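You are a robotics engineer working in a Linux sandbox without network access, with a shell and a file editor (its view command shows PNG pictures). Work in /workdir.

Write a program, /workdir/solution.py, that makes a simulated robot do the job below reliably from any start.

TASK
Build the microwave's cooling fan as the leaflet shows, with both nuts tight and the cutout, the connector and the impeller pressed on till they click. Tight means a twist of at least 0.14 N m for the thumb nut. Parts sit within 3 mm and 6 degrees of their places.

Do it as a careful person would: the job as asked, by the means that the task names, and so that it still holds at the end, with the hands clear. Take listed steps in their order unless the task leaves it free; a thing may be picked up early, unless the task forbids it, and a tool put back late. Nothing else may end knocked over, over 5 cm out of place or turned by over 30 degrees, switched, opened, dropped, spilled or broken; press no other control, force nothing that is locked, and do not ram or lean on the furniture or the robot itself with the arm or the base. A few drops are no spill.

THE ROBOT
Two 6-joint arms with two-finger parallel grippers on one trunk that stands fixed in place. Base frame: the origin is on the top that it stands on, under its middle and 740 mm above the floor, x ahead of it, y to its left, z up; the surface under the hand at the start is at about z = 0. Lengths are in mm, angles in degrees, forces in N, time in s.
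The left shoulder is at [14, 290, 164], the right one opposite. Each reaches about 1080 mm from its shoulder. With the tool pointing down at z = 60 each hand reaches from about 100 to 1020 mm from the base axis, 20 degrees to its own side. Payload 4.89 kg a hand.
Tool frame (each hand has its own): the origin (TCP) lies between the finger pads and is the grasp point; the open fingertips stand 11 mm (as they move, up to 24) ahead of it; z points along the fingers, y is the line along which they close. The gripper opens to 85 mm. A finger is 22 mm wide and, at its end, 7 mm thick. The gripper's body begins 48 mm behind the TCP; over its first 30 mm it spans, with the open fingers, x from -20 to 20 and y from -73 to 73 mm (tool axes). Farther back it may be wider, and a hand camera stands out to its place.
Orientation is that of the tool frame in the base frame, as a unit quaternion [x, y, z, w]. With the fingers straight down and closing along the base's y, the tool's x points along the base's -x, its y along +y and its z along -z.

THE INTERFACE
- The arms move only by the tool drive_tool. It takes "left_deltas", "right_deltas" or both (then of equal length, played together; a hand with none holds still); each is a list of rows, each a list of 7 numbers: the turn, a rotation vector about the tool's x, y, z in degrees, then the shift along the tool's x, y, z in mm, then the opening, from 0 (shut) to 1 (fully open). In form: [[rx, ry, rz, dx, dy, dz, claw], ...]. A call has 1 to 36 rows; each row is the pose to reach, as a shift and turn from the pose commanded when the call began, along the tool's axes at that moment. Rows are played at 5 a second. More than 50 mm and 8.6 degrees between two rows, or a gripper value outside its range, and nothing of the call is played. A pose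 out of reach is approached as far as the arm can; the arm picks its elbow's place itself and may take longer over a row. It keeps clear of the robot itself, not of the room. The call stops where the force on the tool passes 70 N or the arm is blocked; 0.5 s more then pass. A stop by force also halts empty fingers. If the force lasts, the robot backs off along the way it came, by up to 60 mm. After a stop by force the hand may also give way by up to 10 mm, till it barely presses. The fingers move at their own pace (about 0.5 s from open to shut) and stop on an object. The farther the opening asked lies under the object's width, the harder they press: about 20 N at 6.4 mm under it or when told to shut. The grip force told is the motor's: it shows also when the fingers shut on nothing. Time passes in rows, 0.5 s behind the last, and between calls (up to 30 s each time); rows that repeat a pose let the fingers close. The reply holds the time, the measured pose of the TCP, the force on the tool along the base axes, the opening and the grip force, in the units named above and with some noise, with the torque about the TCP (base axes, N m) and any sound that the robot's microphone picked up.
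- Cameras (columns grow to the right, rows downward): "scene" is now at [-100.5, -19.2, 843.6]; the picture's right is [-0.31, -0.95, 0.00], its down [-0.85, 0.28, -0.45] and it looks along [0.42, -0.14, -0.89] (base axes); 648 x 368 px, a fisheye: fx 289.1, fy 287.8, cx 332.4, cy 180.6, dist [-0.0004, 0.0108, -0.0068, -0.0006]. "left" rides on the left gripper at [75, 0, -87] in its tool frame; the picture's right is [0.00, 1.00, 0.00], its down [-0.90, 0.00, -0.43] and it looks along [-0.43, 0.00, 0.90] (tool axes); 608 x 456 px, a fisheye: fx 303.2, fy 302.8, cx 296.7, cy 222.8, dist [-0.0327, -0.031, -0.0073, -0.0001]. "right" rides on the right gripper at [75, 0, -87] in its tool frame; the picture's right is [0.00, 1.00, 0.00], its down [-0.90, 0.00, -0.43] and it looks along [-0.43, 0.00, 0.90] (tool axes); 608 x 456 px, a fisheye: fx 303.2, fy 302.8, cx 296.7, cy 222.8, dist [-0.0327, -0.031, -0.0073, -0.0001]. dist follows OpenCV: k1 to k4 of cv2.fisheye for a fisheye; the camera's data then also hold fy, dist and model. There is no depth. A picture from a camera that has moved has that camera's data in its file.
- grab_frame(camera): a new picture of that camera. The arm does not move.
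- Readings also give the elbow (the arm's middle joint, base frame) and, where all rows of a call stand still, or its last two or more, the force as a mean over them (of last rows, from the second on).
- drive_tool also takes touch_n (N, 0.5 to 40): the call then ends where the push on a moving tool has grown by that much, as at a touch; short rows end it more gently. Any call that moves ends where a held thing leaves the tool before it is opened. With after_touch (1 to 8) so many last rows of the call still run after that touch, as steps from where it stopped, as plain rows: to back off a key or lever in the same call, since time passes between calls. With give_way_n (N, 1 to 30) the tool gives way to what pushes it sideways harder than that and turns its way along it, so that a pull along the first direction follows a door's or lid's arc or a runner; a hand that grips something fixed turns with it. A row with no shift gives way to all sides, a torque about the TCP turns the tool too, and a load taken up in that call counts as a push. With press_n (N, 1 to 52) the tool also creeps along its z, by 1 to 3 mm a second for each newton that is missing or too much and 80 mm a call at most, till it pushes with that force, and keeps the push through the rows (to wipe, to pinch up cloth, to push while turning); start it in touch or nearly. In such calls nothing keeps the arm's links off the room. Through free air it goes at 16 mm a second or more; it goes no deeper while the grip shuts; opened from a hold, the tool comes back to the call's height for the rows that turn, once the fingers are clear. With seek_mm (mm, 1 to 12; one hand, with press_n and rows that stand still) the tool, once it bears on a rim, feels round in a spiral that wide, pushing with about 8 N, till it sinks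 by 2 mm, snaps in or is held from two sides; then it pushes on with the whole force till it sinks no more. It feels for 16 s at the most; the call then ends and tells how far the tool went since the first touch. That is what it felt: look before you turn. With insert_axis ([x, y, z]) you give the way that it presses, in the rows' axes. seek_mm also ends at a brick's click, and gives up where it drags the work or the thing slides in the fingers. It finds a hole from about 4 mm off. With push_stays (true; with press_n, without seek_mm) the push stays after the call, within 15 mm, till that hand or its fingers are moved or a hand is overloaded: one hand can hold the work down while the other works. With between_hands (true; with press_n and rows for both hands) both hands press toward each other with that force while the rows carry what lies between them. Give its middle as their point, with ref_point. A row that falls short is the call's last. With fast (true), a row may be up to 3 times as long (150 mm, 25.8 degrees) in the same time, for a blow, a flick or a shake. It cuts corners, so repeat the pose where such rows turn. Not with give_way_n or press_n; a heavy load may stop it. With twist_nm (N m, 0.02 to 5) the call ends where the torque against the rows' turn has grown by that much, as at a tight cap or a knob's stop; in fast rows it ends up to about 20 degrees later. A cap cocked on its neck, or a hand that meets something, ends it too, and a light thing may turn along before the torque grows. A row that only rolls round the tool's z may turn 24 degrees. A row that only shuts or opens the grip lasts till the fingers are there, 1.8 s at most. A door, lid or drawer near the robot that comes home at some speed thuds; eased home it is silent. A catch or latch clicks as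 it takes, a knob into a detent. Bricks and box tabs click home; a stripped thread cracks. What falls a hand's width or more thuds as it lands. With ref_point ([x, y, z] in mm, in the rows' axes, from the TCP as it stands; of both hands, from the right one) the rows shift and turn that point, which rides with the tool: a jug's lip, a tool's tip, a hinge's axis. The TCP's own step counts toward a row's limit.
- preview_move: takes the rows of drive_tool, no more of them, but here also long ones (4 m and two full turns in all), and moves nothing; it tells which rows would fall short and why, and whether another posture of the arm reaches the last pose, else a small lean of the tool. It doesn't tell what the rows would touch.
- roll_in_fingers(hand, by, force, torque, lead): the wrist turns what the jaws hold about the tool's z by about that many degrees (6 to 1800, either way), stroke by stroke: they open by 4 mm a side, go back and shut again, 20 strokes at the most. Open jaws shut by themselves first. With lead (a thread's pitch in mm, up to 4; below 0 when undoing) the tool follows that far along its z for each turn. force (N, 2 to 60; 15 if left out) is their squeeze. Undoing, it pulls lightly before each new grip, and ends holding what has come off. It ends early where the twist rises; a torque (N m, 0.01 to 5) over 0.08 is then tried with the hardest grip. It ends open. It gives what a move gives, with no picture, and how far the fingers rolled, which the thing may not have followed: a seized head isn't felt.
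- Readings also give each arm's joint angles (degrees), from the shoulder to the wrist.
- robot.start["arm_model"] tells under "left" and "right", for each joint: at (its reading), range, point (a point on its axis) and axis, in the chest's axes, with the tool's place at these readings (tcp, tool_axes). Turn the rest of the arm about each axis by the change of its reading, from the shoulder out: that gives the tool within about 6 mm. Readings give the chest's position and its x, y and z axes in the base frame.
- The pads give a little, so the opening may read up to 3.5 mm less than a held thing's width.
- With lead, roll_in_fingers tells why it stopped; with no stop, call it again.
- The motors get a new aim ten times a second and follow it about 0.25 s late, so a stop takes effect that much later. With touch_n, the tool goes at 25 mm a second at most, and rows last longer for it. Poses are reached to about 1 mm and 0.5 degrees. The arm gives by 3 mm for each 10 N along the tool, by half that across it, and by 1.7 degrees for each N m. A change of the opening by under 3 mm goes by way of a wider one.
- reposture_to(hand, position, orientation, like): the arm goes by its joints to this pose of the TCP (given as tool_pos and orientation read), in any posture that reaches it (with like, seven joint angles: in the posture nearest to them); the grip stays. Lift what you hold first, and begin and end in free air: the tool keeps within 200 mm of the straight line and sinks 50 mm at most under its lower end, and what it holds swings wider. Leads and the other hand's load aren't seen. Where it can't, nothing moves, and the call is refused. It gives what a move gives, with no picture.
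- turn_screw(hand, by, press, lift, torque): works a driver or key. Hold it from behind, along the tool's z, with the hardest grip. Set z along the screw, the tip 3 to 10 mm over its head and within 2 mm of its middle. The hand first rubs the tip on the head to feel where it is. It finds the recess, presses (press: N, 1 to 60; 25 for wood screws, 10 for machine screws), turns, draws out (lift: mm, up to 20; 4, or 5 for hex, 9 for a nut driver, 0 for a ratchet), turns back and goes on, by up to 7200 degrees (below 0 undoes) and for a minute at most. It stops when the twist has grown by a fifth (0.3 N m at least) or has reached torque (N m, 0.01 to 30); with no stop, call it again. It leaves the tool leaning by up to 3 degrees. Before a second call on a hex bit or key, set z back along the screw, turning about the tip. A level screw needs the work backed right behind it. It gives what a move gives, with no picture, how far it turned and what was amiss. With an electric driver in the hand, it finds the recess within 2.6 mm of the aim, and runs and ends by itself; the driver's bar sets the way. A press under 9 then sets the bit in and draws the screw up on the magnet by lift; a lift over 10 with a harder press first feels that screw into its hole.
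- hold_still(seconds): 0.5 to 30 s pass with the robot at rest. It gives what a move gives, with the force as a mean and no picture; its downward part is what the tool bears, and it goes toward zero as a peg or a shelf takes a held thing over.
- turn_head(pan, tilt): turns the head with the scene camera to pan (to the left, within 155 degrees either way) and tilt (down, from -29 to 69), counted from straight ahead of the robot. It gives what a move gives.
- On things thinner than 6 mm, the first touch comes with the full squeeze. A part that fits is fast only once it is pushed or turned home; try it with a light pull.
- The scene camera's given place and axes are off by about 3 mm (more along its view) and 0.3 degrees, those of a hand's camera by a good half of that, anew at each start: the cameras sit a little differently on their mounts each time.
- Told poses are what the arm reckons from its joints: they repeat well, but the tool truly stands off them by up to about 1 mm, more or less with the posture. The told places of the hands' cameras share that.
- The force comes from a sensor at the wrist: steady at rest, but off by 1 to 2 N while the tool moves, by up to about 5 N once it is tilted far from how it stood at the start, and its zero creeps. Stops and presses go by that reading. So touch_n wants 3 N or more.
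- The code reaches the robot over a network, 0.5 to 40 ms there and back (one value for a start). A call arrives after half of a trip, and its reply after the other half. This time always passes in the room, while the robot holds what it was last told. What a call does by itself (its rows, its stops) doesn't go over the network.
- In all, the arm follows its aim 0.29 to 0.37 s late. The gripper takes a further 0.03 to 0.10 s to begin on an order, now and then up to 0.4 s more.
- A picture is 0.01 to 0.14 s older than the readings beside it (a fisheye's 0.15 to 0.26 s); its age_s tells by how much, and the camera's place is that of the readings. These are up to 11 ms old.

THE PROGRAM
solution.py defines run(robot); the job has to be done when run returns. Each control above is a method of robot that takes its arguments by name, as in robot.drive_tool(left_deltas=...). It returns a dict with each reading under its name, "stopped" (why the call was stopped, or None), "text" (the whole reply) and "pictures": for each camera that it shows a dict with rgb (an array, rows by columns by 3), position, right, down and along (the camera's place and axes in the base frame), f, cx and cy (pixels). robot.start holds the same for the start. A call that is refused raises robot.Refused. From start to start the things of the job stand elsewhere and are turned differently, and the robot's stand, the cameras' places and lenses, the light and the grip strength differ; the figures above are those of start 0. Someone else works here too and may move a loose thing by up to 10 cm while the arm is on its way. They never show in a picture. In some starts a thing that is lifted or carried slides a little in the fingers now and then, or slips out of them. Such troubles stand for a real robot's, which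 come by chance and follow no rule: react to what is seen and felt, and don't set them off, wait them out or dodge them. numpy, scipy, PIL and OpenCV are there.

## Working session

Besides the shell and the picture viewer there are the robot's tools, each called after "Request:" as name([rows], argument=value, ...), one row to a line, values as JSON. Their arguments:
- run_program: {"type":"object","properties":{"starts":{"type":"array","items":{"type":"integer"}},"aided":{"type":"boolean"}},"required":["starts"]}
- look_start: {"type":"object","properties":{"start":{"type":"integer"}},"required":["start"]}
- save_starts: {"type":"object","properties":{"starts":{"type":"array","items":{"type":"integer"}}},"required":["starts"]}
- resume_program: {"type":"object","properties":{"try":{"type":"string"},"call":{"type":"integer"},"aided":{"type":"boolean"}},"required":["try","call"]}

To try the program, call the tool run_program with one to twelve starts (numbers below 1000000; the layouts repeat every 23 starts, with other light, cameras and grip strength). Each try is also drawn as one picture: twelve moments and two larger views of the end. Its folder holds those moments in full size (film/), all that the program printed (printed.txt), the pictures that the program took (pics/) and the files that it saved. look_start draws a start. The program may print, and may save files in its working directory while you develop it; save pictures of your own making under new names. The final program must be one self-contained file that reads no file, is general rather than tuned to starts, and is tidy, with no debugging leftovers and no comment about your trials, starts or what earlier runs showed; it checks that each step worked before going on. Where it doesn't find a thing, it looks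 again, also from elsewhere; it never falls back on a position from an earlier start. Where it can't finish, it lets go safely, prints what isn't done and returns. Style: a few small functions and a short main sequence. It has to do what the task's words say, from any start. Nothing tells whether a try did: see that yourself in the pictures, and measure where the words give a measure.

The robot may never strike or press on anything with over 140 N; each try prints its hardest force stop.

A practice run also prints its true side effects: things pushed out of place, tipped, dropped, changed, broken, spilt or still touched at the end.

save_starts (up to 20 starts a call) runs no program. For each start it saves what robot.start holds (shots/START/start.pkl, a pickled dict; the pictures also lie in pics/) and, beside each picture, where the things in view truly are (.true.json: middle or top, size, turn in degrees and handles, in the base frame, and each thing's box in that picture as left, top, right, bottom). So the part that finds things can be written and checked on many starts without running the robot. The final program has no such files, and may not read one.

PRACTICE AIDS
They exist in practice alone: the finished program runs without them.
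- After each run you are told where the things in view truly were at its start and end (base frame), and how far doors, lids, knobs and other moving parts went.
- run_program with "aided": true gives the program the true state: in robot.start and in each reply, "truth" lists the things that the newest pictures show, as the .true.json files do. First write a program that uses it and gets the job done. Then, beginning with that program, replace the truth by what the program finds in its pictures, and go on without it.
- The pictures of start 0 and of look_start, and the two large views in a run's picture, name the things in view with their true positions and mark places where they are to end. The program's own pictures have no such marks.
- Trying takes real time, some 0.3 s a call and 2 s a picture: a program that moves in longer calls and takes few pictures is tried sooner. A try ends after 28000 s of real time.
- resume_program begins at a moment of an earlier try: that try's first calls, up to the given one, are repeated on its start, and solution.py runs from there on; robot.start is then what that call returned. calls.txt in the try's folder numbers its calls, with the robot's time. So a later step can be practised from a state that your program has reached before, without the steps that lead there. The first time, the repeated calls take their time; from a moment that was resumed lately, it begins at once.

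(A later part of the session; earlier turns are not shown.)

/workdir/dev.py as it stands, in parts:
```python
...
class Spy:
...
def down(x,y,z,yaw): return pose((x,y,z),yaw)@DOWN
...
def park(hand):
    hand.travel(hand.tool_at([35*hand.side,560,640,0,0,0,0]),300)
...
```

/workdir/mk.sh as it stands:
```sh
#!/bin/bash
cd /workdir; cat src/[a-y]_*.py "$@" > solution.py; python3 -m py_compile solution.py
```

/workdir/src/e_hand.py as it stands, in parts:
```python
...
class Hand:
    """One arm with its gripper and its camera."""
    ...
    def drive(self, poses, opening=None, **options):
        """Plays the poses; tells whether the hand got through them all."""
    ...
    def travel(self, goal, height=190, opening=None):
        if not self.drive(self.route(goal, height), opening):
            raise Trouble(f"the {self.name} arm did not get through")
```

Request:
run_program(starts=[22], aided=true)

```text
start 22: the program crashed; ended at 118 s after 58 calls; force stops 0; side effects: none; picture: runs/010_start22/film.png
truly, at the start (base frame, mm): stator middle [220.0, 60.0, 17.0], turned -166.0 degrees; rotor middle [235.0, 375.0, 38.0], turned -115.0 degrees; bearing bridge middle [507.0, 130.0, 4.0], turned -93.0 degrees; bronze bush middle [238.0, 200.0, 6.0], turned -92.0 degrees; bearing bridge middle [429.0, -116.0, 4.0], turned -55.0 degrees; bronze bush middle [164.0, 237.0, 6.0], turned 150.0 degrees; nylon spacer middle [170.0, 335.0, 6.0], turned 73.0 degrees; nylon spacer middle [330.0, 269.0, 6.0], turned 129.0 degrees; nylon spacer middle [295.0, 46.0, 6.0], turned -93.0 degrees; nylon spacer middle [446.0, -28.0, 6.0], turned 160.0 degrees; fan shroud middle [134.0, -595.0, 52.0], turned 84.0 degrees; thumb nut middle [398.0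, -317.0, 8.0], turned -84.0 degrees; thumb nut middle [418.0, -201.0, 8.0], turned -142.0 degrees; thermal cutout middle [343.0, -267.0, 9.0], turned 66.0 degrees; motor connector middle [373.0, -323.0, 9.0], turned 30.0 degrees; impeller middle [382.0, -509.0, 20.0], turned 10.0 degrees
truly, at the end (base frame, mm): stator middle [220.0, 60.0, 17.0], turned -166.0 degrees; bearing bridge middle [507.0, 130.0, 4.0], turned -93.0 degrees; bronze bush middle [238.0, 200.0, 6.0], turned -92.0 degrees; bearing bridge middle [293.0, -116.0, 24.0], turned -69.0 degrees; bronze bush middle [164.0, 237.0, 6.0], turned 150.0 degrees; nylon spacer middle [295.0, 46.0, 6.0], turned -93.0 degrees; nylon spacer middle [446.0, -28.0, 6.0], turned 160.0 degrees; fan shroud middle [134.0, -595.0, 52.0], turned 84.0 degrees; thumb nut middle [398.0, -317.0, 8.0], turned -84.0 degrees; thumb nut middle [418.0, -201.0, 8.0], turned -142.0 degrees; thermal cutout middle [343.0, -267.0, 9.0], turned 66.0 degrees; motor connector middle [373.0, -323.0, 9.0], turned 30.0 degrees; impeller middle [382.0, -509.0, 20.0], turned 10.0 degrees; motor lead middle [399.0, -250.0, 5.0]; motor rest middle [388.0, 115.0, 13.0], turned -90.0 degrees; peg stand middle [325.0, -395.0, 11.0], turned -90.0 degrees
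1] 0.52 [0.15 1.11 1.69] [ 0.05 -0.03 -0.01]
=== step 0 bearing bridge call 26
plans 67 5.208654880523682
plan bearing bridge 11.7 right [ 429.   -116.     25.34] yaw 125.0 lean [-0. -0.] | [ 294.03 -105.96   43.9 ] yaw 89.9 lean [-0.01  0.05]
seen [ 427.79 -115.81   -1.54] yaw 34.8 lean [ 0. -0.] 0.76
grip 24.8 27.8 [-0.5  0.7  0.7] [ 0.4   0.35 25.44] yaw 89.8 lean [ 0.1  -0.05]
lifted 24.8 [-0.8  0.7 -0.5]
held [-0.03  1.2  25.43] yaw 89.7 lean [-0.11  0.01] 0.65 change [-0.43  0.85 -0.02] [-0.06 -0.21 -0.14]
over [ 0.04  0.08 85.82] yaw -0.0 lean [-0.25  0.11] F [0.3 0.5 0.4] open 24.8
   [45] stopped in row 15 (right hand): touch
down [-0.01 -0.15 49.12] yaw -0.0 lean [-0.17  0.19] F [-0.2  0.1  1.3] open 24.8
   [46] the right tool went since the first touch: [0.6, -7.4, -4.8]
seek [ 0.71 -7.36 44.21] yaw 0.4 lean [-0.16  0.19] F [-3.4  0.4  9.6] open 24.8
   [47] stopped in row 3 (right hand): touch
down [ 0.71 -7.56 42.91] yaw 0.4 lean [-0.16  0.19] F [-1.1  0.2 -0.5] open 24.8
   [48] the right tool went since the first touch: [-2.7, -5.0, -4.0] / stopped in row 2 (right hand): it sank and bears again, or is held from two sides; the commanded pose is now the measured one
seek [ -1.01 -12.9   37.3 ] yaw 1.3 lean [-0.    0.03] F [-1.  -0.1  0.7] open 24.4
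   [49] stopped in row 3 (right hand): touch
down [ -1.22 -11.2   35.7 ] yaw 1.3 lean [-0.    0.03] F [-0.3  0.6 -0.4] open 24.4
   [50] the right tool went since the first touch: [-1.0, 2.3, -16.4] / stopped in row 2 (right hand): it sank and bears again, or is held from two sides; the commanded pose is now the measured one
seek [-1.62 -8.97 19.09] yaw 3.2 lean [-0.6  -0.85] F [-1.1 -0.2  1.8] open 24.8
TRUTH bridge[0, -10, 34]y-71t16z[19.0, 49.0]
TRUTH bridge[-1, -10, 24]y-69t0z[20.0, 28.0]
=== step 1 bronze bush call 58
plans 0 10.239373207092285
Traceback (most recent call last):
  File "solution.py", line 561, in run
    h,held,seat,width=fetch(robot,hands,parts,placed,kind,at)
                      ~~~~~^^^^^^^^^^^^^^^^^^^^^^^^^^^^^^^^^^
  File "solution.py", line 532, in fetch
    print('plan',kind.name,'%.1f'%cost,hand.name,ps(pick),'|',ps(put))
                                  ^^^^
UnboundLocalError: cannot access local variable 'cost' where it is not associated with a value
```

```bash
cd /workdir; d=$(ls -d runs/* | tail -1); cut -c1-420 $d/printed.txt
```

```text
cal left [ 293.86 -106.02   -0.58] yaw -0.2 lean [-0.01  0.01] 0.51 [-0.68 -0.98 -1.46] [0.01 0.   0.01]
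cal right [ 294.04 -105.99   -0.44] yaw -0.1 lean [-0.05 -0.01] 0.52 [0.15 1.11 1.69] [ 0.05 -0.03 -0.01]
=== step 0 bearing bridge call 26
plans 67 5.208654880523682
plan bearing bridge 11.7 right [ 429.   -116.     25.34] yaw 125.0 lean [-0. -0.] | [ 294.03 -105.96   43.9 ] yaw 89.9 lean [-0.01  0.05]
seen [ 427.79 -115.81   -1.54] yaw 34.8 lean [ 0. -0.] 0.76
grip 24.8 27.8 [-0.5  0.7  0.7] [ 0.4   0.35 25.44] yaw 89.8 lean [ 0.1  -0.05]
lifted 24.8 [-0.8  0.7 -0.5]
held [-0.03  1.2  25.43] yaw 89.7 lean [-0.11  0.01] 0.65 change [-0.43  0.85 -0.02] [-0.06 -0.21 -0.14]
over [ 0.04  0.08 85.82] yaw -0.0 lean [-0.25  0.11] F [0.3 0.5 0.4] open 24.8
   [45] stopped in row 15 (right hand): touch
down [-0.01 -0.15 49.12] yaw -0.0 lean [-0.17  0.19] F [-0.2  0.1  1.3] open 24.8
   [46] the right tool went since the first touch: [0.6, -7.4, -4.8]
seek [ 0.71 -7.36 44.21] yaw 0.4 lean [-0.16  0.19] F [-3.4  0.4  9.6] open 24.8
   [47] stopped in row 3 (right hand): touch
down [ 0.71 -7.56 42.91] yaw 0.4 lean [-0.16  0.19] F [-1.1  0.2 -0.5] open 24.8
   [48] the right tool went since the first touch: [-2.7, -5.0, -4.0] / stopped in row 2 (right hand): it sank and bears again, or is held from two sides; the commanded pose is now the measured one
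seek [ -1.01 -12.9   37.3 ] yaw 1.3 lean [-0.    0.03] F [-1.  -0.1  0.7] open 24.4
   [49] stopped in row 3 (right hand): touch
down [ -1.22 -11.2   35.7 ] yaw 1.3 lean [-0.    0.03] F [-0.3  0.6 -0.4] open 24.4
   [50] the right tool went since the first touch: [-1.0, 2.3, -16.4] / stopped in row 2 (right hand): it sank and bears again, or is held from two sides; the commanded pose is now the measured one
seek [-1.62 -8.97 19.09] yaw 3.2 lean [-0.6  -0.85] F [-1.1 -0.2  1.8] open 24.8
TRUTH bridge[0, -10, 34]y-71t16z[19.0, 49.0]
TRUTH bridge[-1, -10, 24]y-69t0z[20.0, 28.0]
=== step 1 bronze bush call 58
plans 0 10.239373207092285
Traceback (most recent call last):
  File "solution.py", line 561, in run
    h,held,seat,width=fetch(robot,hands,parts,placed,kind,at)
                      ~~~~~^^^^^^^^^^^^^^^^^^^^^^^^^^^^^^^^^^
  File "solution.py", line 532, in fetch
    print('plan',kind.name,'%.1f'%cost,hand.name,ps(pick),'|',ps(put))
                                  ^^^^
UnboundLocalError: cannot access local variable 'cost' where it is not associated with a value
```

```bash
cd /workdir; ls runs/010_start22/fits; python3 - <<'EOF'
import cv2,glob,numpy as np
f=sorted(glob.glob('/workdir/runs/010_start22/fits/*'))
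im=[cv2.imread(x) for x in f]
cv2.imwrite('/workdir/v/a.png',np.vstack([im[1],np.hstack(im[2:5])]))
EOF
cat runs/010_start22/calls.txt | tr '\n' ';'
```

```text
001_base.png
002_base.png
003_seen.png
004_held.png
005_put.png
1 2.7 s drive_tool;2 8.8 s drive_tool;3 9.6 s drive_tool;4 9.6 s grab_frame;5 12.9 s drive_tool;6 13.8 s drive_tool;7 13.8 s grab_frame;8 17.0 s drive_tool;9 17.9 s drive_tool;10 17.9 s grab_frame;11 21.2 s drive_tool;12 22.1 s drive_tool;13 22.1 s grab_frame;14 28.1 s drive_tool;15 32.8 s drive_tool;16 33.7 s drive_tool;17 33.7 s grab_frame;18 37.0 s drive_tool;19 37.8 s drive_tool;20 37.8 s grab_frame;21 41.1 s drive_tool;22 42.0 s drive_tool;23 42.0 s grab_frame;24 45.2 s drive_tool;25 46.1 s drive_tool;26 46.1 s grab_frame;27 51.4 s preview_move;28 51.4 s preview_move;29 54.9 s drive_tool;30 55.8 s drive_tool;31 55.8 s grab_frame;32 57.6 s drive_tool;33 58.5 s drive_tool;34 58.5 s grab_frame;35 60.1 s drive_tool;36 61.2 s drive_tool;37 62.6 s drive_tool;38 64.5 s drive_tool;39 66.2 s drive_tool;40 68.8 s drive_tool;41 69.7 s drive_tool;42 69.7 s grab_frame;43 70.6 s drive_tool;44 71.5 s drive_tool;45 75.0 s drive_tool;46 92.2 s drive_tool;47 93.3 s drive_tool;48 103.5 s drive_tool;49 104.6 s drive_tool;50 110.6 s drive_tool;51 111.5 s drive_tool;52 111.5 s grab_frame;53 113.2 s drive_tool;54 114.8 s drive_tool;55 115.9 s drive_tool;56 117.6 s drive_tool;57 118.4 s drive_tool;58 118.4 s grab_frame;
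```

View /workdir/v/a.png

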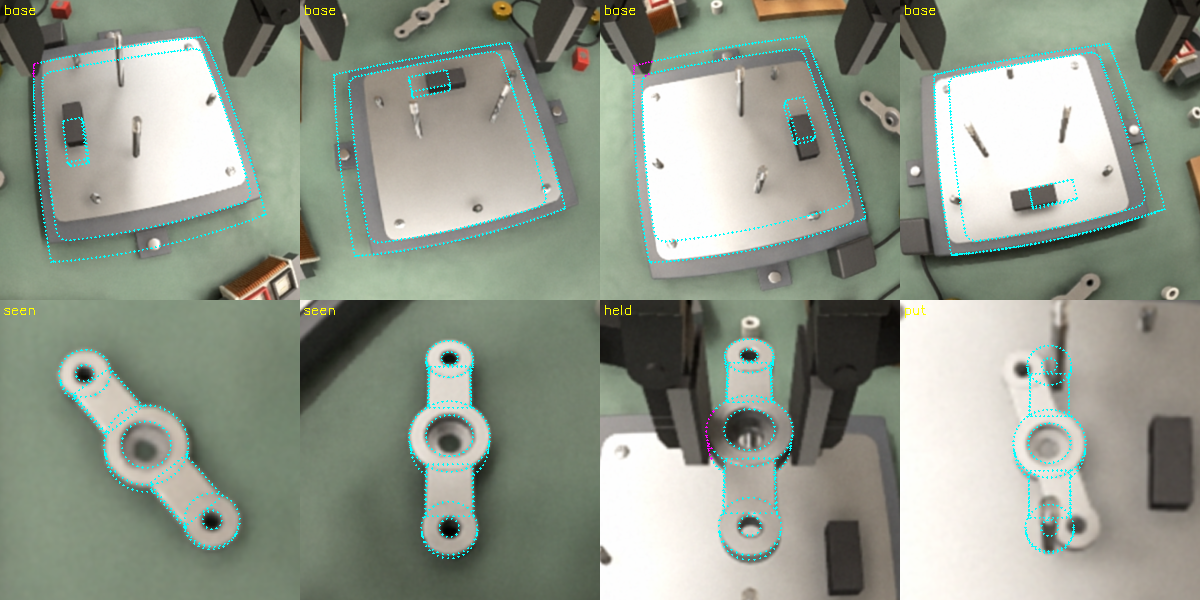

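```bash
cd /workdir
cat > t4.py <<'EOF'
def run(robot):
    robot=Spy(robot); L,R=hands=Hand(robot,'left'),Hand(robot,'right')
    log=[]; truth={}
    def keep(rep):
        for t in rep.get('truth',[]): truth[(t['name'],tuple(t['centre']))]=t
    keep(robot.start)
    park(R)
    for h in hands:
        s=h.side
        for x,y,yaw in ((430,400,0),(430,90,0),(290,70,-170),(340,280,-158)):
            h.travel(down(x,y*s,260,yaw*s),260,85); h.drive([h.tool])
            rep=robot.grab_frame(camera=h.name); keep(rep)
            log.append((h.name,rep['pictures'][h.name],h.tool,h.opening))
        if h is L: park(h)
    pickle.dump((log,list(truth.values())),open('survey.pkl','wb'))
EOF
./mk.sh dev.py t4.py
```

```text
(no output)
```

Request:
run_program(starts=[0,1,2,3,4,5,6,7,8,9,10,11], aided=true)

```text
start 0: the program ran to its end; ended at 40 s after 26 calls; force stops 0; side effects: none; picture: runs/011_start0/film.png
truly, at the start (base frame, mm): stator middle [335.0, 60.0, 26.0], turned -101.0 degrees; rotor middle [374.0, 297.0, 38.0], turned 46.0 degrees; bearing bridge middle [135.0, -17.0, 4.0], turned 115.0 degrees; bronze bush middle [250.0, 320.0, 6.0], turned -70.0 degrees; bearing bridge middle [170.0, 198.0, 4.0], turned 7.0 degrees; bronze bush middle [188.0, 252.0, 6.0], turned -122.0 degrees; nylon spacer middle [423.0, -122.0, 6.0], turned 108.0 degrees; nylon spacer middle [454.0, -164.0, 6.0], turned -110.0 degrees; nylon spacer middle [287.0, 343.0, 6.0], turned 120.0 degrees; nylon spacer middle [401.0, -3.0, 6.0], turned 42.0 degrees; fan shroud middle [281.0, -512.0, 52.0], turned 162.0 degrees; thumb nut middle [193.0, -261.0, 8.0], turned 102.0 degrees; thumb nut middle [303.0, -208.0, 8.0], turned -16.0 degrees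; thermal cutout middle [408.0, -317.0, 9.0], turned -118.0 degrees; motor connector middle [408.0, -42.0, 9.0], turned -140.0 degrees; impeller middle [301.0, -343.0, 30.0], turned -107.0 degrees
truly, at the end (base frame, mm): stator middle [335.0, 60.0, 26.0], turned -101.0 degrees; rotor middle [374.0, 297.0, 38.0], turned 46.0 degrees; bearing bridge middle [135.0, -17.0, 4.0], turned 115.0 degrees; bronze bush middle [250.0, 320.0, 6.0], turned -70.0 degrees; bearing bridge middle [170.0, 198.0, 4.0], turned 7.0 degrees; bronze bush middle [188.0, 252.0, 6.0], turned -122.0 degrees; nylon spacer middle [423.0, -122.0, 6.0], turned 108.0 degrees; nylon spacer middle [454.0, -164.0, 6.0], turned -110.0 degrees; nylon spacer middle [287.0, 343.0, 6.0], turned 120.0 degrees; nylon spacer middle [401.0, -3.0, 6.0], turned 42.0 degrees; fan shroud middle [281.0, -512.0, 52.0], turned 162.0 degrees; thumb nut middle [193.0, -261.0, 8.0], turned 102.0 degrees; thumb nut middle [303.0, -208.0, 8.0], turned -16.0 degrees; thermal cutout middle [408.0, -317.0, 9.0], turned -118.0 degrees; motor connector middle [408.0, -42.0, 9.0], turned -140.0 degrees; impeller middle [301.0, -343.0, 30.0], turned -107.0 degrees

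start 1: the program ran to its end; ended at 39 s after 26 calls; force stops 0; side effects: none; picture: runs/011_start1/film.png
truly, at the start (base frame, mm): stator middle [186.0, 142.0, 17.0], turned 83.0 degrees; rotor middle [152.0, 27.0, 38.0], turned -127.0 degrees; bearing bridge middle [235.0, 229.0, 4.0], turned 178.0 degrees; bronze bush middle [409.0, -21.0, 6.0], turned -177.0 degrees; bearing bridge middle [119.0, 298.0, 4.0], turned 23.0 degrees; bronze bush middle [209.0, 288.0, 6.0], turned 43.0 degrees; nylon spacer middle [260.0, 319.0, 6.0], turned -24.0 degrees; nylon spacer middle [391.0, 315.0, 6.0], turned -77.0 degrees; nylon spacer middle [471.0, 174.0, 6.0], turned -50.0 degrees; nylon spacer middle [154.0, -214.0, 6.0], turned -89.0 degrees; fan shroud middle [254.0, -596.0, 52.0], turned 173.0 degrees; thumb nut middle [156.0, -262.0, 8.0], turned 12.0 degrees; thumb nut middle [441.0, -84.0, 8.0], turned -36.0 degrees; thermal cutout middle [271.0, -284.0, 9.0], turned 46.0 degrees; motor connector middle [329.0, -354.0, 9.0], turned 144.0 degrees; impeller middle [227.0, -438.0, 30.0], turned -82.0 degrees
truly, at the end (base frame, mm): stator middle [186.0, 142.0, 17.0], turned 83.0 degrees; rotor middle [152.0, 27.0, 38.0], turned -127.0 degrees; bearing bridge middle [235.0, 229.0, 4.0], turned 178.0 degrees; bronze bush middle [409.0, -21.0, 6.0], turned -177.0 degrees; bearing bridge middle [119.0, 298.0, 4.0], turned 23.0 degrees; bronze bush middle [209.0, 288.0, 6.0], turned 43.0 degrees; nylon spacer middle [260.0, 319.0, 6.0], turned -24.0 degrees; nylon spacer middle [391.0, 315.0, 6.0], turned -77.0 degrees; nylon spacer middle [471.0, 174.0, 6.0], turned -50.0 degrees; nylon spacer middle [154.0, -214.0, 6.0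], turned -89.0 degrees; fan shroud middle [254.0, -596.0, 52.0], turned 173.0 degrees; thumb nut middle [156.0, -262.0, 8.0], turned 12.0 degrees; thumb nut middle [441.0, -84.0, 8.0], turned -36.0 degrees; thermal cutout middle [271.0, -284.0, 9.0], turned 46.0 degrees; motor connector middle [329.0, -354.0, 9.0], turned 144.0 degrees; impeller middle [227.0, -438.0, 30.0], turned -82.0 degrees

start 2: the program ran to its end; ended at 41 s after 26 calls; force stops 0; side effects: none; picture: runs/011_start2/film.png
truly, at the start (base frame, mm): stator middle [295.0, 414.0, 17.0], turned -34.0 degrees; rotor middle [356.0, 330.0, 38.0], turned 106.0 degrees; bearing bridge middle [115.0, 38.0, 4.0], turned 69.0 degrees; bronze bush middle [497.0, 459.0, 6.0], turned -67.0 degrees; bearing bridge middle [88.0, 302.0, 4.0], turned 165.0 degrees; bronze bush middle [269.0, 257.0, 6.0], turned -141.0 degrees; nylon spacer middle [465.0, 138.0, 6.0], turned 112.0 degrees; nylon spacer middle [156.0, -42.0, 6.0], turned 55.0 degrees; nylon spacer middle [235.0, 293.0, 6.0], turned 148.0 degrees; nylon spacer middle [297.0, 309.0, 6.0], turned -131.0 degrees; fan shroud middle [245.0, -224.0, 51.0], turned -114.0 degrees; thumb nut middle [254.0, -103.0, 8.0], turned -89.0 degrees; thumb nut middle [114.0, 145.0, 8.0], turned -114.0 degrees; thermal cutout middle [410.0, -174.0, 9.0], turned 120.0 degrees; motor connector middle [373.0, -124.0, 9.0], turned 106.0 degrees; impeller middle [423.0, 70.0, 20.0], turned 31.0 degrees
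truly, at the end (base frame, mm): stator middle [295.0, 414.0, 17.0], turned -34.0 degrees; rotor middle [356.0, 330.0, 38.0], turned 106.0 degrees; bearing bridge middle [115.0, 38.0, 4.0], turned 69.0 degrees; bronze bush middle [497.0, 459.0, 6.0], turned -67.0 degrees; bearing bridge middle [88.0, 302.0, 4.0], turned 165.0 degrees; bronze bush middle [269.0, 257.0, 6.0], turned -141.0 degrees; nylon spacer middle [465.0, 138.0, 6.0], turned 112.0 degrees; nylon spacer middle [156.0, -42.0, 6.0], turned 55.0 degrees; nylon spacer middle [235.0, 293.0, 6.0], turned 148.0 degrees; nylon spacer middle [297.0, 309.0, 6.0], turned -131.0 degrees; fan shroud middle [245.0, -224.0, 51.0], turned -114.0 degrees; thumb nut middle [254.0, -103.0, 8.0], turned -89.0 degrees; thumb nut middle [114.0, 145.0, 8.0], turned -114.0 degrees; thermal cutout middle [410.0, -174.0, 9.0], turned 120.0 degrees; motor connector middle [373.0, -124.0, 9.0], turned 106.0 degrees; impeller middle [423.0, 70.0, 20.0], turned 31.0 degrees

start 3: the program ran to its end; ended at 41 s after 26 calls; force stops 0; side effects: none; picture: runs/011_start3/film.png
truly, at the start (base frame, mm): stator middle [306.0, 209.0, 19.0], turned 137.0 degrees; rotor middle [419.0, 119.0, 48.0], turned 169.0 degrees; bearing bridge middle [113.0, 284.0, 4.0], turned 85.0 degrees; bearing bridge middle [182.0, 244.0, 4.0], turned 127.0 degrees; bronze bush middle [534.0, 268.0, 6.0], turned -70.0 degrees; nylon spacer middle [146.0, 5.0, 6.0], turned -89.0 degrees; nylon spacer middle [406.0, -20.0, 6.0], turned 9.0 degrees; nylon spacer middle [207.0, 63.0, 6.0], turned -19.0 degrees; nylon spacer middle [406.0, 237.0, 6.0], turned -143.0 degrees; fan shroud middle [190.0, -587.0, 52.0],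 turned 83.0 degrees; thumb nut middle [273.0, -269.0, 8.0], turned 63.0 degrees; thermal cutout middle [139.0, -302.0, 9.0], turned -1.0 degrees; motor connector middle [415.0, -162.0, 9.0], turned -102.0 degrees; impeller middle [441.0, -449.0, 20.0], turned 10.0 degrees; motor rest middle [392.0, 102.0, 13.0], turned -88.0 degrees; leaflet middle [609.0, -116.0, 133.0], turned -90.0 degrees
truly, at the end (base frame, mm): stator middle [306.0, 209.0, 19.0], turned 137.0 degrees; rotor middle [419.0, 119.0, 48.0], turned 169.0 degrees; bearing bridge middle [113.0, 284.0, 4.0], turned 85.0 degrees; bronze bush middle [77.0, 47.0, 6.0], turned -138.0 degrees; bearing bridge middle [182.0, 244.0, 4.0], turned 127.0 degrees; bronze bush middle [534.0, 268.0, 6.0], turned -70.0 degrees; nylon spacer middle [406.0, -20.0, 6.0], turned 9.0 degrees; nylon spacer middle [406.0, 237.0, 6.0], turned -143.0 degrees; fan shroud middle [190.0, -587.0, 52.0], turned 83.0 degrees; thumb nut middle [77.0, -312.0, 8.0], turned 37.0 degrees; thumb nut middle [273.0, -269.0, 8.0], turned 63.0 degrees; thermal cutout middle [139.0, -302.0, 9.0], turned -1.0 degrees; motor connector middle [415.0, -162.0, 9.0], turned -102.0 degrees; impeller middle [441.0, -449.0, 20.0], turned 10.0 degrees; motor lead middle [416.0, -216.0, 7.0]; peg stand middle [325.0, -395.0, 11.0], turned -90.0 degrees

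start 4: the program ran to its end; ended at 40 s after 26 calls; force stops 0; side effects: none; picture: runs/011_start4/film.png
truly, at the start (base frame, mm): stator middle [269.0, 111.0, 17.0], turned -20.0 degrees; rotor middle [172.0, 172.0, 38.0], turned -67.0 degrees; bearing bridge middle [271.0, 182.0, 4.0], turned 9.0 degrees; bearing bridge middle [165.0, 351.0, 4.0], turned -177.0 degrees; nylon spacer middle [175.0, -23.0, 6.0], turned 133.0 degrees; nylon spacer middle [334.0, 252.0, 6.0], turned -171.0 degrees; fan shroud middle [445.0, -591.0, 52.0], turned 147.0 degrees; thumb nut middle [59.0, -171.0, 8.0], turned -122.0 degrees; thumb nut middle [197.0, -286.0, 8.0], turned 148.0 degrees; thermal cutout middle [243.0, -254.0, 9.0], turned 30.0 degrees; motor connector middle [373.0, -323.0, 9.0], turned 45.0 degrees; impeller middle [409.0, -72.0, 21.0], turned 133.0 degrees; leaflet middle [635.0, -228.0, 133.0], turned -96.0 degrees; motor rest middle [388.0, 115.0, 13.0], turned -90.0 degrees; motor lead middle [393.0, -255.0, 5.0]
truly, at the end (base frame, mm): stator middle [269.0, 111.0, 17.0], turned -20.0 degrees; rotor middle [172.0, 172.0, 38.0], turned -67.0 degrees; bearing bridge middle [271.0, 182.0, 4.0], turned 9.0 degrees; bronze bush middle [158.0, -119.0, 6.0], turned 55.0 degrees; bearing bridge middle [165.0, 351.0, 4.0], turned -177.0 degrees; bronze bush middle [141.0, 296.0, 6.0], turned 90.0 degrees; nylon spacer middle [109.0, -72.0, 6.0], turned 83.0 degrees; nylon spacer middle [334.0, 252.0, 6.0], turned -171.0 degrees; nylon spacer middle [136.0, 231.0, 6.0], turned -5.0 degrees; fan shroud middle [445.0, -591.0, 52.0], turned 147.0 degrees; thumb nut middle [59.0, -171.0, 8.0], turned -122.0 degrees; thumb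 nut middle [197.0, -286.0, 8.0], turned 148.0 degrees; thermal cutout middle [243.0, -254.0, 9.0], turned 30.0 degrees; motor connector middle [373.0, -323.0, 9.0], turned 45.0 degrees; impeller middle [409.0, -72.0, 21.0], turned 133.0 degrees; motor lead middle [393.0, -255.0, 5.0]

start 5: the program ran to its end; ended at 42 s after 26 calls; force stops 0; side effects: none; picture: runs/011_start5/film.png
truly, at the start (base frame, mm): stator middle [177.0, -76.0, 24.0], turned 151.0 degrees; rotor middle [246.0, 313.0, 38.0], turned 144.0 degrees; bearing bridge middle [256.0, 63.0, 4.0], turned -138.0 degrees; bronze bush middle [465.0, 238.0, 6.0], turned -155.0 degrees; bronze bush middle [187.0, 38.0, 6.0], turned 176.0 degrees; nylon spacer middle [146.0, 221.0, 6.0], turned -20.0 degrees; nylon spacer middle [225.0, 207.0, 6.0], turned 20.0 degrees; nylon spacer middle [84.0, -76.0, 6.0], turned 38.0 degrees; nylon spacer middle [118.0, 163.0, 6.0], turned 132.0 degrees; fan shroud middle [416.0, -567.0, 52.0], turned 94.0 degrees; thumb nut middle [100.0, -190.0, 8.0], turned -59.0 degrees; thumb nut middle [267.0, -408.0, 8.0], turned 167.0 degrees; thermal cutout middle [130.0, -313.0, 9.0], turned 159.0 degrees; motor connector middle [373.0, -323.0, 9.0], turned 56.0 degrees; impeller middle [423.0, -398.0, 20.0], turned 145.0 degrees; leaflet middle [630.0, -121.0, 133.0], turned -85.0 degrees
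truly, at the end (base frame, mm): stator middle [177.0, -76.0, 24.0], turned 151.0 degrees; rotor middle [246.0, 313.0, 38.0], turned 144.0 degrees; bearing bridge middle [256.0, 63.0, 4.0], turned -138.0 degrees; bronze bush middle [465.0, 238.0, 6.0], turned -155.0 degrees; bearing bridge middle [79.0, 288.0, 4.0], turned -133.0 degrees; nylon spacer middle [146.0, 221.0, 6.0], turned -20.0 degrees; nylon spacer middle [225.0, 207.0, 6.0], turned 20.0 degrees; nylon spacer middle [84.0, -76.0, 6.0], turned 38.0 degrees; nylon spacer middle [118.0, 163.0, 6.0], turned 132.0 degrees; fan shroud middle [416.0, -567.0, 52.0], turned 94.0 degrees; thumb nut middle [100.0, -190.0, 8.0], turned -59.0 degrees; thumb nut middle [267.0, -408.0, 8.0], turned 167.0 degrees; thermal cutout middle [130.0, -313.0, 9.0], turned 159.0 degrees; motor connector middle [373.0, -323.0, 9.0], turned 56.0 degrees; impeller middle [423.0, -398.0, 20.0], turned 145.0 degrees; motor lead middle [389.0, -258.0, 5.0]

start 6: the program ran to its end; ended at 43 s after 26 calls; force stops 0; side effects: none; picture: runs/011_start6/film.png
truly, at the start (base frame, mm): stator middle [466.0, 298.0, 24.0], turned -174.0 degrees; rotor middle [166.0, 269.0, 38.0], turned 163.0 degrees; bearing bridge middle [467.0, 154.0, 4.0], turned -139.0 degrees; bronze bush middle [269.0, 410.0, 6.0], turned -134.0 degrees; bearing bridge middle [190.0, 195.0, 4.0], turned 45.0 degrees; bronze bush middle [401.0, 155.0, 6.0], turned 128.0 degrees; nylon spacer middle [238.0, 267.0, 6.0], turned 27.0 degrees; nylon spacer middle [356.0, 454.0, 6.0], turned 91.0 degrees; nylon spacer middle [307.0, 424.0, 6.0], turned 108.0 degrees; nylon spacer middle [324.0, 522.0, 6.0], turned 17.0 degrees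; fan shroud middle [421.0, -326.0, 52.0], turned 169.0 degrees; thumb nut middle [130.0, 93.0, 8.0], turned 52.0 degrees; thumb nut middle [217.0, -69.0, 8.0], turned -131.0 degrees; thermal cutout middle [322.0, -68.0, 9.0], turned 95.0 degrees; motor connector middle [373.0, -123.0, 9.0], turned 27.0 degrees; impeller middle [96.0, -215.0, 20.0], turned -53.0 degrees
truly, at the end (base frame, mm): stator middle [466.0, 298.0, 24.0], turned -174.0 degrees; rotor middle [166.0, 269.0, 38.0], turned 163.0 degrees; bearing bridge middle [467.0, 154.0, 4.0], turned -139.0 degrees; bronze bush middle [269.0, 410.0, 6.0], turned -134.0 degrees; bearing bridge middle [190.0, 195.0, 4.0], turned 45.0 degrees; bronze bush middle [401.0, 155.0, 6.0], turned 128.0 degrees; nylon spacer middle [238.0, 267.0, 6.0], turned 27.0 degrees; nylon spacer middle [356.0, 454.0, 6.0], turned 91.0 degrees; nylon spacer middle [307.0, 424.0, 6.0], turned 108.0 degrees; nylon spacer middle [324.0, 522.0, 6.0], turned 17.0 degrees; fan shroud middle [421.0, -326.0, 52.0], turned 169.0 degrees; thumb nut middle [130.0, 93.0, 8.0], turned 52.0 degrees; thumb nut middle [217.0, -69.0, 8.0], turned -131.0 degrees; thermal cutout middle [322.0, -68.0, 9.0], turned 95.0 degrees; motor connector middle [373.0, -123.0, 9.0], turned 27.0 degrees; impeller middle [96.0, -215.0, 20.0], turned -53.0 degrees

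start 7: the program ran to its end; ended at 41 s after 26 calls; force stops 0; side effects: none; picture: runs/011_start7/film.png
truly, at the start (base frame, mm): stator middle [233.0, 398.0, 17.0], turned 115.0 degrees; rotor middle [404.0, 293.0, 38.0], turned -73.0 degrees; bearing bridge middle [225.0, 103.0, 4.0], turned 58.0 degrees; bronze bush middle [180.0, 292.0, 6.0], turned -73.0 degrees; bearing bridge middle [239.0, 223.0, 4.0], turned 95.0 degrees; bronze bush middle [170.0, 29.0, 6.0], turned -133.0 degrees; nylon spacer middle [144.0, -54.0, 6.0], turned -138.0 degrees; nylon spacer middle [182.0, 431.0, 6.0], turned 15.0 degrees; nylon spacer middle [287.0, 242.0, 6.0], turned -118.0 degrees; nylon spacer middle [565.0, 140.0, 6.0], turned -13.0 degrees; fan shroud middle [309.0, -559.0, 52.0], turned 83.0 degrees; thumb nut middle [263.0, -278.0, 8.0], turned 13.0 degrees; thumb nut middle [133.0, -159.0, 8.0], turned 161.0 degrees; thermal cutout middle [340.0, -253.0, 9.0], turned -108.0 degrees; motor connector middle [221.0, -204.0, 9.0], turned -44.0 degrees; impeller middle [449.0, -405.0, 20.0], turned 102.0 degrees
truly, at the end (base frame, mm): stator middle [233.0, 398.0, 17.0], turned 115.0 degrees; rotor middle [404.0, 293.0, 38.0], turned -73.0 degrees; bearing bridge middle [225.0, 103.0, 4.0], turned 58.0 degrees; bronze bush middle [180.0, 292.0, 6.0], turned -73.0 degrees; bearing bridge middle [239.0, 223.0, 4.0], turned 95.0 degrees; nylon spacer middle [144.0, -54.0, 6.0], turned -138.0 degrees; nylon spacer middle [182.0, 431.0, 6.0], turned 15.0 degrees; nylon spacer middle [287.0, 242.0, 6.0], turned -118.0 degrees; nylon spacer middle [565.0, 140.0, 6.0], turned -13.0 degrees; fan shroud middle [309.0, -559.0, 52.0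], turned 83.0 degrees; thumb nut middle [263.0, -278.0, 8.0], turned 13.0 degrees; thumb nut middle [133.0, -159.0, 8.0], turned 161.0 degrees; thermal cutout middle [340.0, -253.0, 9.0], turned -108.0 degrees; motor connector middle [221.0, -204.0, 9.0], turned -44.0 degrees; impeller middle [449.0, -405.0, 20.0], turned 102.0 degrees; peg stand middle [325.0, -345.0, 11.0], turned -90.0 degrees

start 8: the program ran to its end; ended at 42 s after 26 calls; force stops 0; side effects: none; picture: runs/011_start8/film.png
truly, at the start (base frame, mm): stator middle [169.0, 151.0, 17.0], turned -4.0 degrees; rotor middle [333.0, 260.0, 48.0], turned -120.0 degrees; bearing bridge middle [166.0, 64.0, 4.0], turned -2.0 degrees; bronze bush middle [266.0, 368.0, 6.0], turned 21.0 degrees; bearing bridge middle [104.0, 198.0, 4.0], turned 103.0 degrees; bronze bush middle [161.0, 19.0, 6.0], turned 117.0 degrees; nylon spacer middle [177.0, -59.0, 6.0], turned -142.0 degrees; nylon spacer middle [244.0, 213.0, 6.0], turned -12.0 degrees; nylon spacer middle [274.0, 199.0, 6.0], turned 174.0 degrees; nylon spacer middle [504.0, 80.0, 6.0], turned 156.0 degrees; fan shroud middle [230.0, -515.0, 52.0], turned 43.0 degrees; thermal cutout middle [410.0, -405.0, 9.0], turned -27.0 degrees; motor connector middle [351.0, -248.0, 9.0], turned -131.0 degrees; impeller middle [421.0, -26.0, 20.0], turned 95.0 degrees; leaflet middle [640.0, -51.0, 133.0], turned -89.0 degrees; motor lead middle [409.0, -221.0, 5.0]
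truly, at the end (base frame, mm): stator middle [169.0, 151.0, 17.0], turned -4.0 degrees; rotor middle [333.0, 260.0, 48.0], turned -120.0 degrees; bearing bridge middle [166.0, 64.0, 4.0], turned -2.0 degrees; bronze bush middle [266.0, 368.0, 6.0], turned 21.0 degrees; bearing bridge middle [104.0, 198.0, 4.0], turned 103.0 degrees; nylon spacer middle [177.0, -59.0, 6.0], turned -142.0 degrees; nylon spacer middle [244.0, 213.0, 6.0], turned -12.0 degrees; nylon spacer middle [274.0, 199.0, 6.0], turned 174.0 degrees; nylon spacer middle [504.0, 80.0, 6.0], turned 156.0 degrees; fan shroud middle [230.0, -515.0, 52.0], turned 43.0 degrees; thumb nut middle [85.0, -319.0, 8.0], turned 95.0 degrees; thumb nut middle [136.0, -134.0, 8.0], turned 67.0 degrees; thermal cutout middle [410.0, -405.0, 9.0], turned -27.0 degrees; motor connector middle [351.0, -248.0, 9.0], turned -131.0 degrees; impeller middle [421.0, -26.0, 20.0], turned 95.0 degrees; peg stand middle [325.0, -345.0, 11.0], turned -90.0 degrees

start 9: the program ran to its end; ended at 41 s after 26 calls; force stops 0; side effects: none; picture: runs/011_start9/film.png
truly, at the start (base frame, mm): stator middle [130.0, 195.0, 17.0], turned 173.0 degrees; rotor middle [235.0, 114.0, 38.0], turned 124.0 degrees; bearing bridge middle [195.0, -234.0, 4.0], turned -5.0 degrees; bronze bush middle [418.0, -124.0, 6.0], turned -7.0 degrees; bearing bridge middle [161.0, -26.0, 4.0], turned -32.0 degrees; bronze bush middle [329.0, 339.0, 6.0], turned -68.0 degrees; nylon spacer middle [359.0, 273.0, 6.0], turned 46.0 degrees; nylon spacer middle [384.0, -8.0, 6.0], turned 63.0 degrees; fan shroud middle [302.0, -550.0, 52.0], turned -46.0 degrees; motor connector middle [411.0, -301.0, 9.0],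 turned -42.0 degrees; impeller middle [241.0, -310.0, 20.0], turned 96.0 degrees; leaflet middle [573.0, -234.0, 133.0], turned -89.0 degrees; motor lead middle [433.0, -227.0, 5.0]; motor rest middle [388.0, 115.0, 13.0], turned -90.0 degrees
truly, at the end (base frame, mm): stator middle [130.0, 195.0, 17.0], turned 173.0 degrees; rotor middle [235.0, 114.0, 38.0], turned 124.0 degrees; bearing bridge middle [195.0, -234.0, 4.0], turned -5.0 degrees; bronze bush middle [418.0, -124.0, 6.0], turned -7.0 degrees; bearing bridge middle [161.0, -26.0, 4.0], turned -32.0 degrees; bronze bush middle [329.0, 339.0, 6.0], turned -68.0 degrees; nylon spacer middle [359.0, 273.0, 6.0], turned 46.0 degrees; nylon spacer middle [149.0, 330.0, 6.0], turned -109.0 degrees; nylon spacer middle [223.0, 213.0, 6.0], turned -166.0 degrees; nylon spacer middle [384.0, -8.0, 6.0], turned 63.0 degrees; fan shroud middle [302.0, -550.0, 52.0], turned -46.0 degrees; thumb nut middle [45.0, -236.0, 8.0], turned 82.0 degrees; thumb nut middle [92.0, -127.0, 8.0], turned 45.0 degrees; thermal cutout middle [160.0, -152.0, 9.0], turned 40.0 degrees; motor connector middle [411.0, -301.0, 9.0], turned -42.0 degrees; impeller middle [241.0, -310.0, 20.0], turned 96.0 degrees

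start 10: the program ran to its end; ended at 41 s after 26 calls; force stops 0; side effects: none; picture: runs/011_start10/film.png
truly, at the start (base frame, mm): stator middle [347.0, 118.0, 28.0], turned 136.0 degrees; rotor middle [233.0, 354.0, 15.0], turned 58.0 degrees; bearing bridge middle [146.0, 15.0, 4.0], turned -69.0 degrees; bronze bush middle [244.0, 100.0, 6.0], turned -71.0 degrees; bearing bridge middle [476.0, 81.0, 4.0], turned -169.0 degrees; bronze bush middle [212.0, 147.0, 6.0], turned 137.0 degrees; nylon spacer middle [402.0, 13.0, 6.0], turned -61.0 degrees; nylon spacer middle [148.0, 87.0, 6.0], turned 130.0 degrees; nylon spacer middle [499.0, 169.0, 6.0], turned 148.0 degrees; nylon spacer middle [440.0, 379.0, 6.0], turned 79.0 degrees; fan shroud middle [280.0, -482.0, 52.0], turned 54.0 degrees; thumb nut middle [155.0, -225.0, 8.0], turned -114.0 degrees; thumb nut middle [250.0, -186.0, 8.0], turned 72.0 degrees; thermal cutout middle [437.0, -63.0, 9.0], turned -18.0 degrees; motor connector middle [446.0, -11.0, 9.0], turned -78.0 degrees; impeller middle [441.0, -260.0, 20.0], turned -110.0 degrees
truly, at the end (base frame, mm): stator middle [347.0, 118.0, 28.0], turned 136.0 degrees; rotor middle [233.0, 354.0, 15.0], turned 58.0 degrees; bearing bridge middle [146.0, 15.0, 4.0], turned -69.0 degrees; bronze bush middle [244.0, 100.0, 6.0], turned -71.0 degrees; bearing bridge middle [476.0, 81.0, 4.0], turned -169.0 degrees; bronze bush middle [212.0, 147.0, 6.0], turned 137.0 degrees; nylon spacer middle [402.0, 13.0, 6.0], turned -61.0 degrees; nylon spacer middle [148.0, 87.0, 6.0], turned 130.0 degrees; nylon spacer middle [499.0, 169.0, 6.0], turned 148.0 degrees; nylon spacer middle [440.0, 379.0, 6.0], turned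 79.0 degrees; fan shroud middle [280.0, -482.0, 52.0], turned 54.0 degrees; thumb nut middle [155.0, -225.0, 8.0], turned -114.0 degrees; thumb nut middle [250.0, -186.0, 8.0], turned 72.0 degrees; thermal cutout middle [437.0, -63.0, 9.0], turned -18.0 degrees; motor connector middle [446.0, -11.0, 9.0], turned -78.0 degrees; impeller middle [441.0, -260.0, 20.0], turned -110.0 degrees

start 11: the program ran to its end; ended at 40 s after 26 calls; force stops 0; side effects: none; picture: runs/011_start11/film.png
truly, at the start (base frame, mm): stator middle [176.0, -31.0, 25.0], turned 109.0 degrees; rotor middle [241.0, 242.0, 38.0], turned -94.0 degrees; bearing bridge middle [42.0, 211.0, 4.0], turned 40.0 degrees; bronze bush middle [222.0, 319.0, 6.0], turned -159.0 degrees; bearing bridge middle [133.0, 24.0, 4.0], turned -97.0 degrees; nylon spacer middle [307.0, 14.0, 6.0], turned -8.0 degrees; nylon spacer middle [409.0, -86.0, 6.0], turned 127.0 degrees; nylon spacer middle [259.0, 95.0, 6.0], turned 23.0 degrees; fan shroud middle [195.0, -549.0, 52.0], turned 35.0 degrees; motor connector middle [282.0, -248.0, 9.0], turned 93.0 degrees; impeller middle [391.0, -99.0, 21.0], turned 158.0 degrees; leaflet middle [638.0, -173.0, 133.0], turned -98.0 degrees; motor rest middle [388.0, 115.0, 13.0], turned -90.0 degrees; motor lead middle [323.0, -258.0, 4.0]; peg stand middle [325.0, -395.0, 11.0], turned -90.0 degrees
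truly, at the end (base frame, mm): stator middle [176.0, -31.0, 25.0], turned 109.0 degrees; rotor middle [241.0, 242.0, 38.0], turned -94.0 degrees; bearing bridge middle [42.0, 211.0, 4.0], turned 40.0 degrees; bronze bush middle [222.0, 319.0, 6.0], turned -159.0 degrees; bearing bridge middle [133.0, 24.0, 4.0], turned -97.0 degrees; bronze bush middle [132.0, 301.0, 6.0], turned 13.0 degrees; nylon spacer middle [307.0, 14.0, 6.0], turned -8.0 degrees; nylon spacer middle [409.0, -86.0, 6.0], turned 127.0 degrees; nylon spacer middle [92.0, 296.0, 6.0], turned 41.0 degrees; nylon spacer middle [259.0, 95.0, 6.0], turned 23.0 degrees; fan shroud middle [195.0, -549.0, 52.0], turned 35.0 degrees; thumb nut middle [144.0, -183.0, 8.0], turned -143.0 degrees; thumb nut middle [172.0, -323.0, 8.0], turned -104.0 degrees; thermal cutout middle [61.0, -298.0, 9.0], turned -35.0 degrees; motor connector middle [282.0, -248.0, 9.0], turned 93.0 degrees; impeller middle [391.0, -99.0, 21.0], turned 158.0 degrees
```

```bash
cd /workdir; ls runs | tail -12
```

```text
011_start0
011_start1
011_start10
011_start11
011_start2
011_start3
011_start4
011_start5
011_start6
011_start7
011_start8
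011_start9
```

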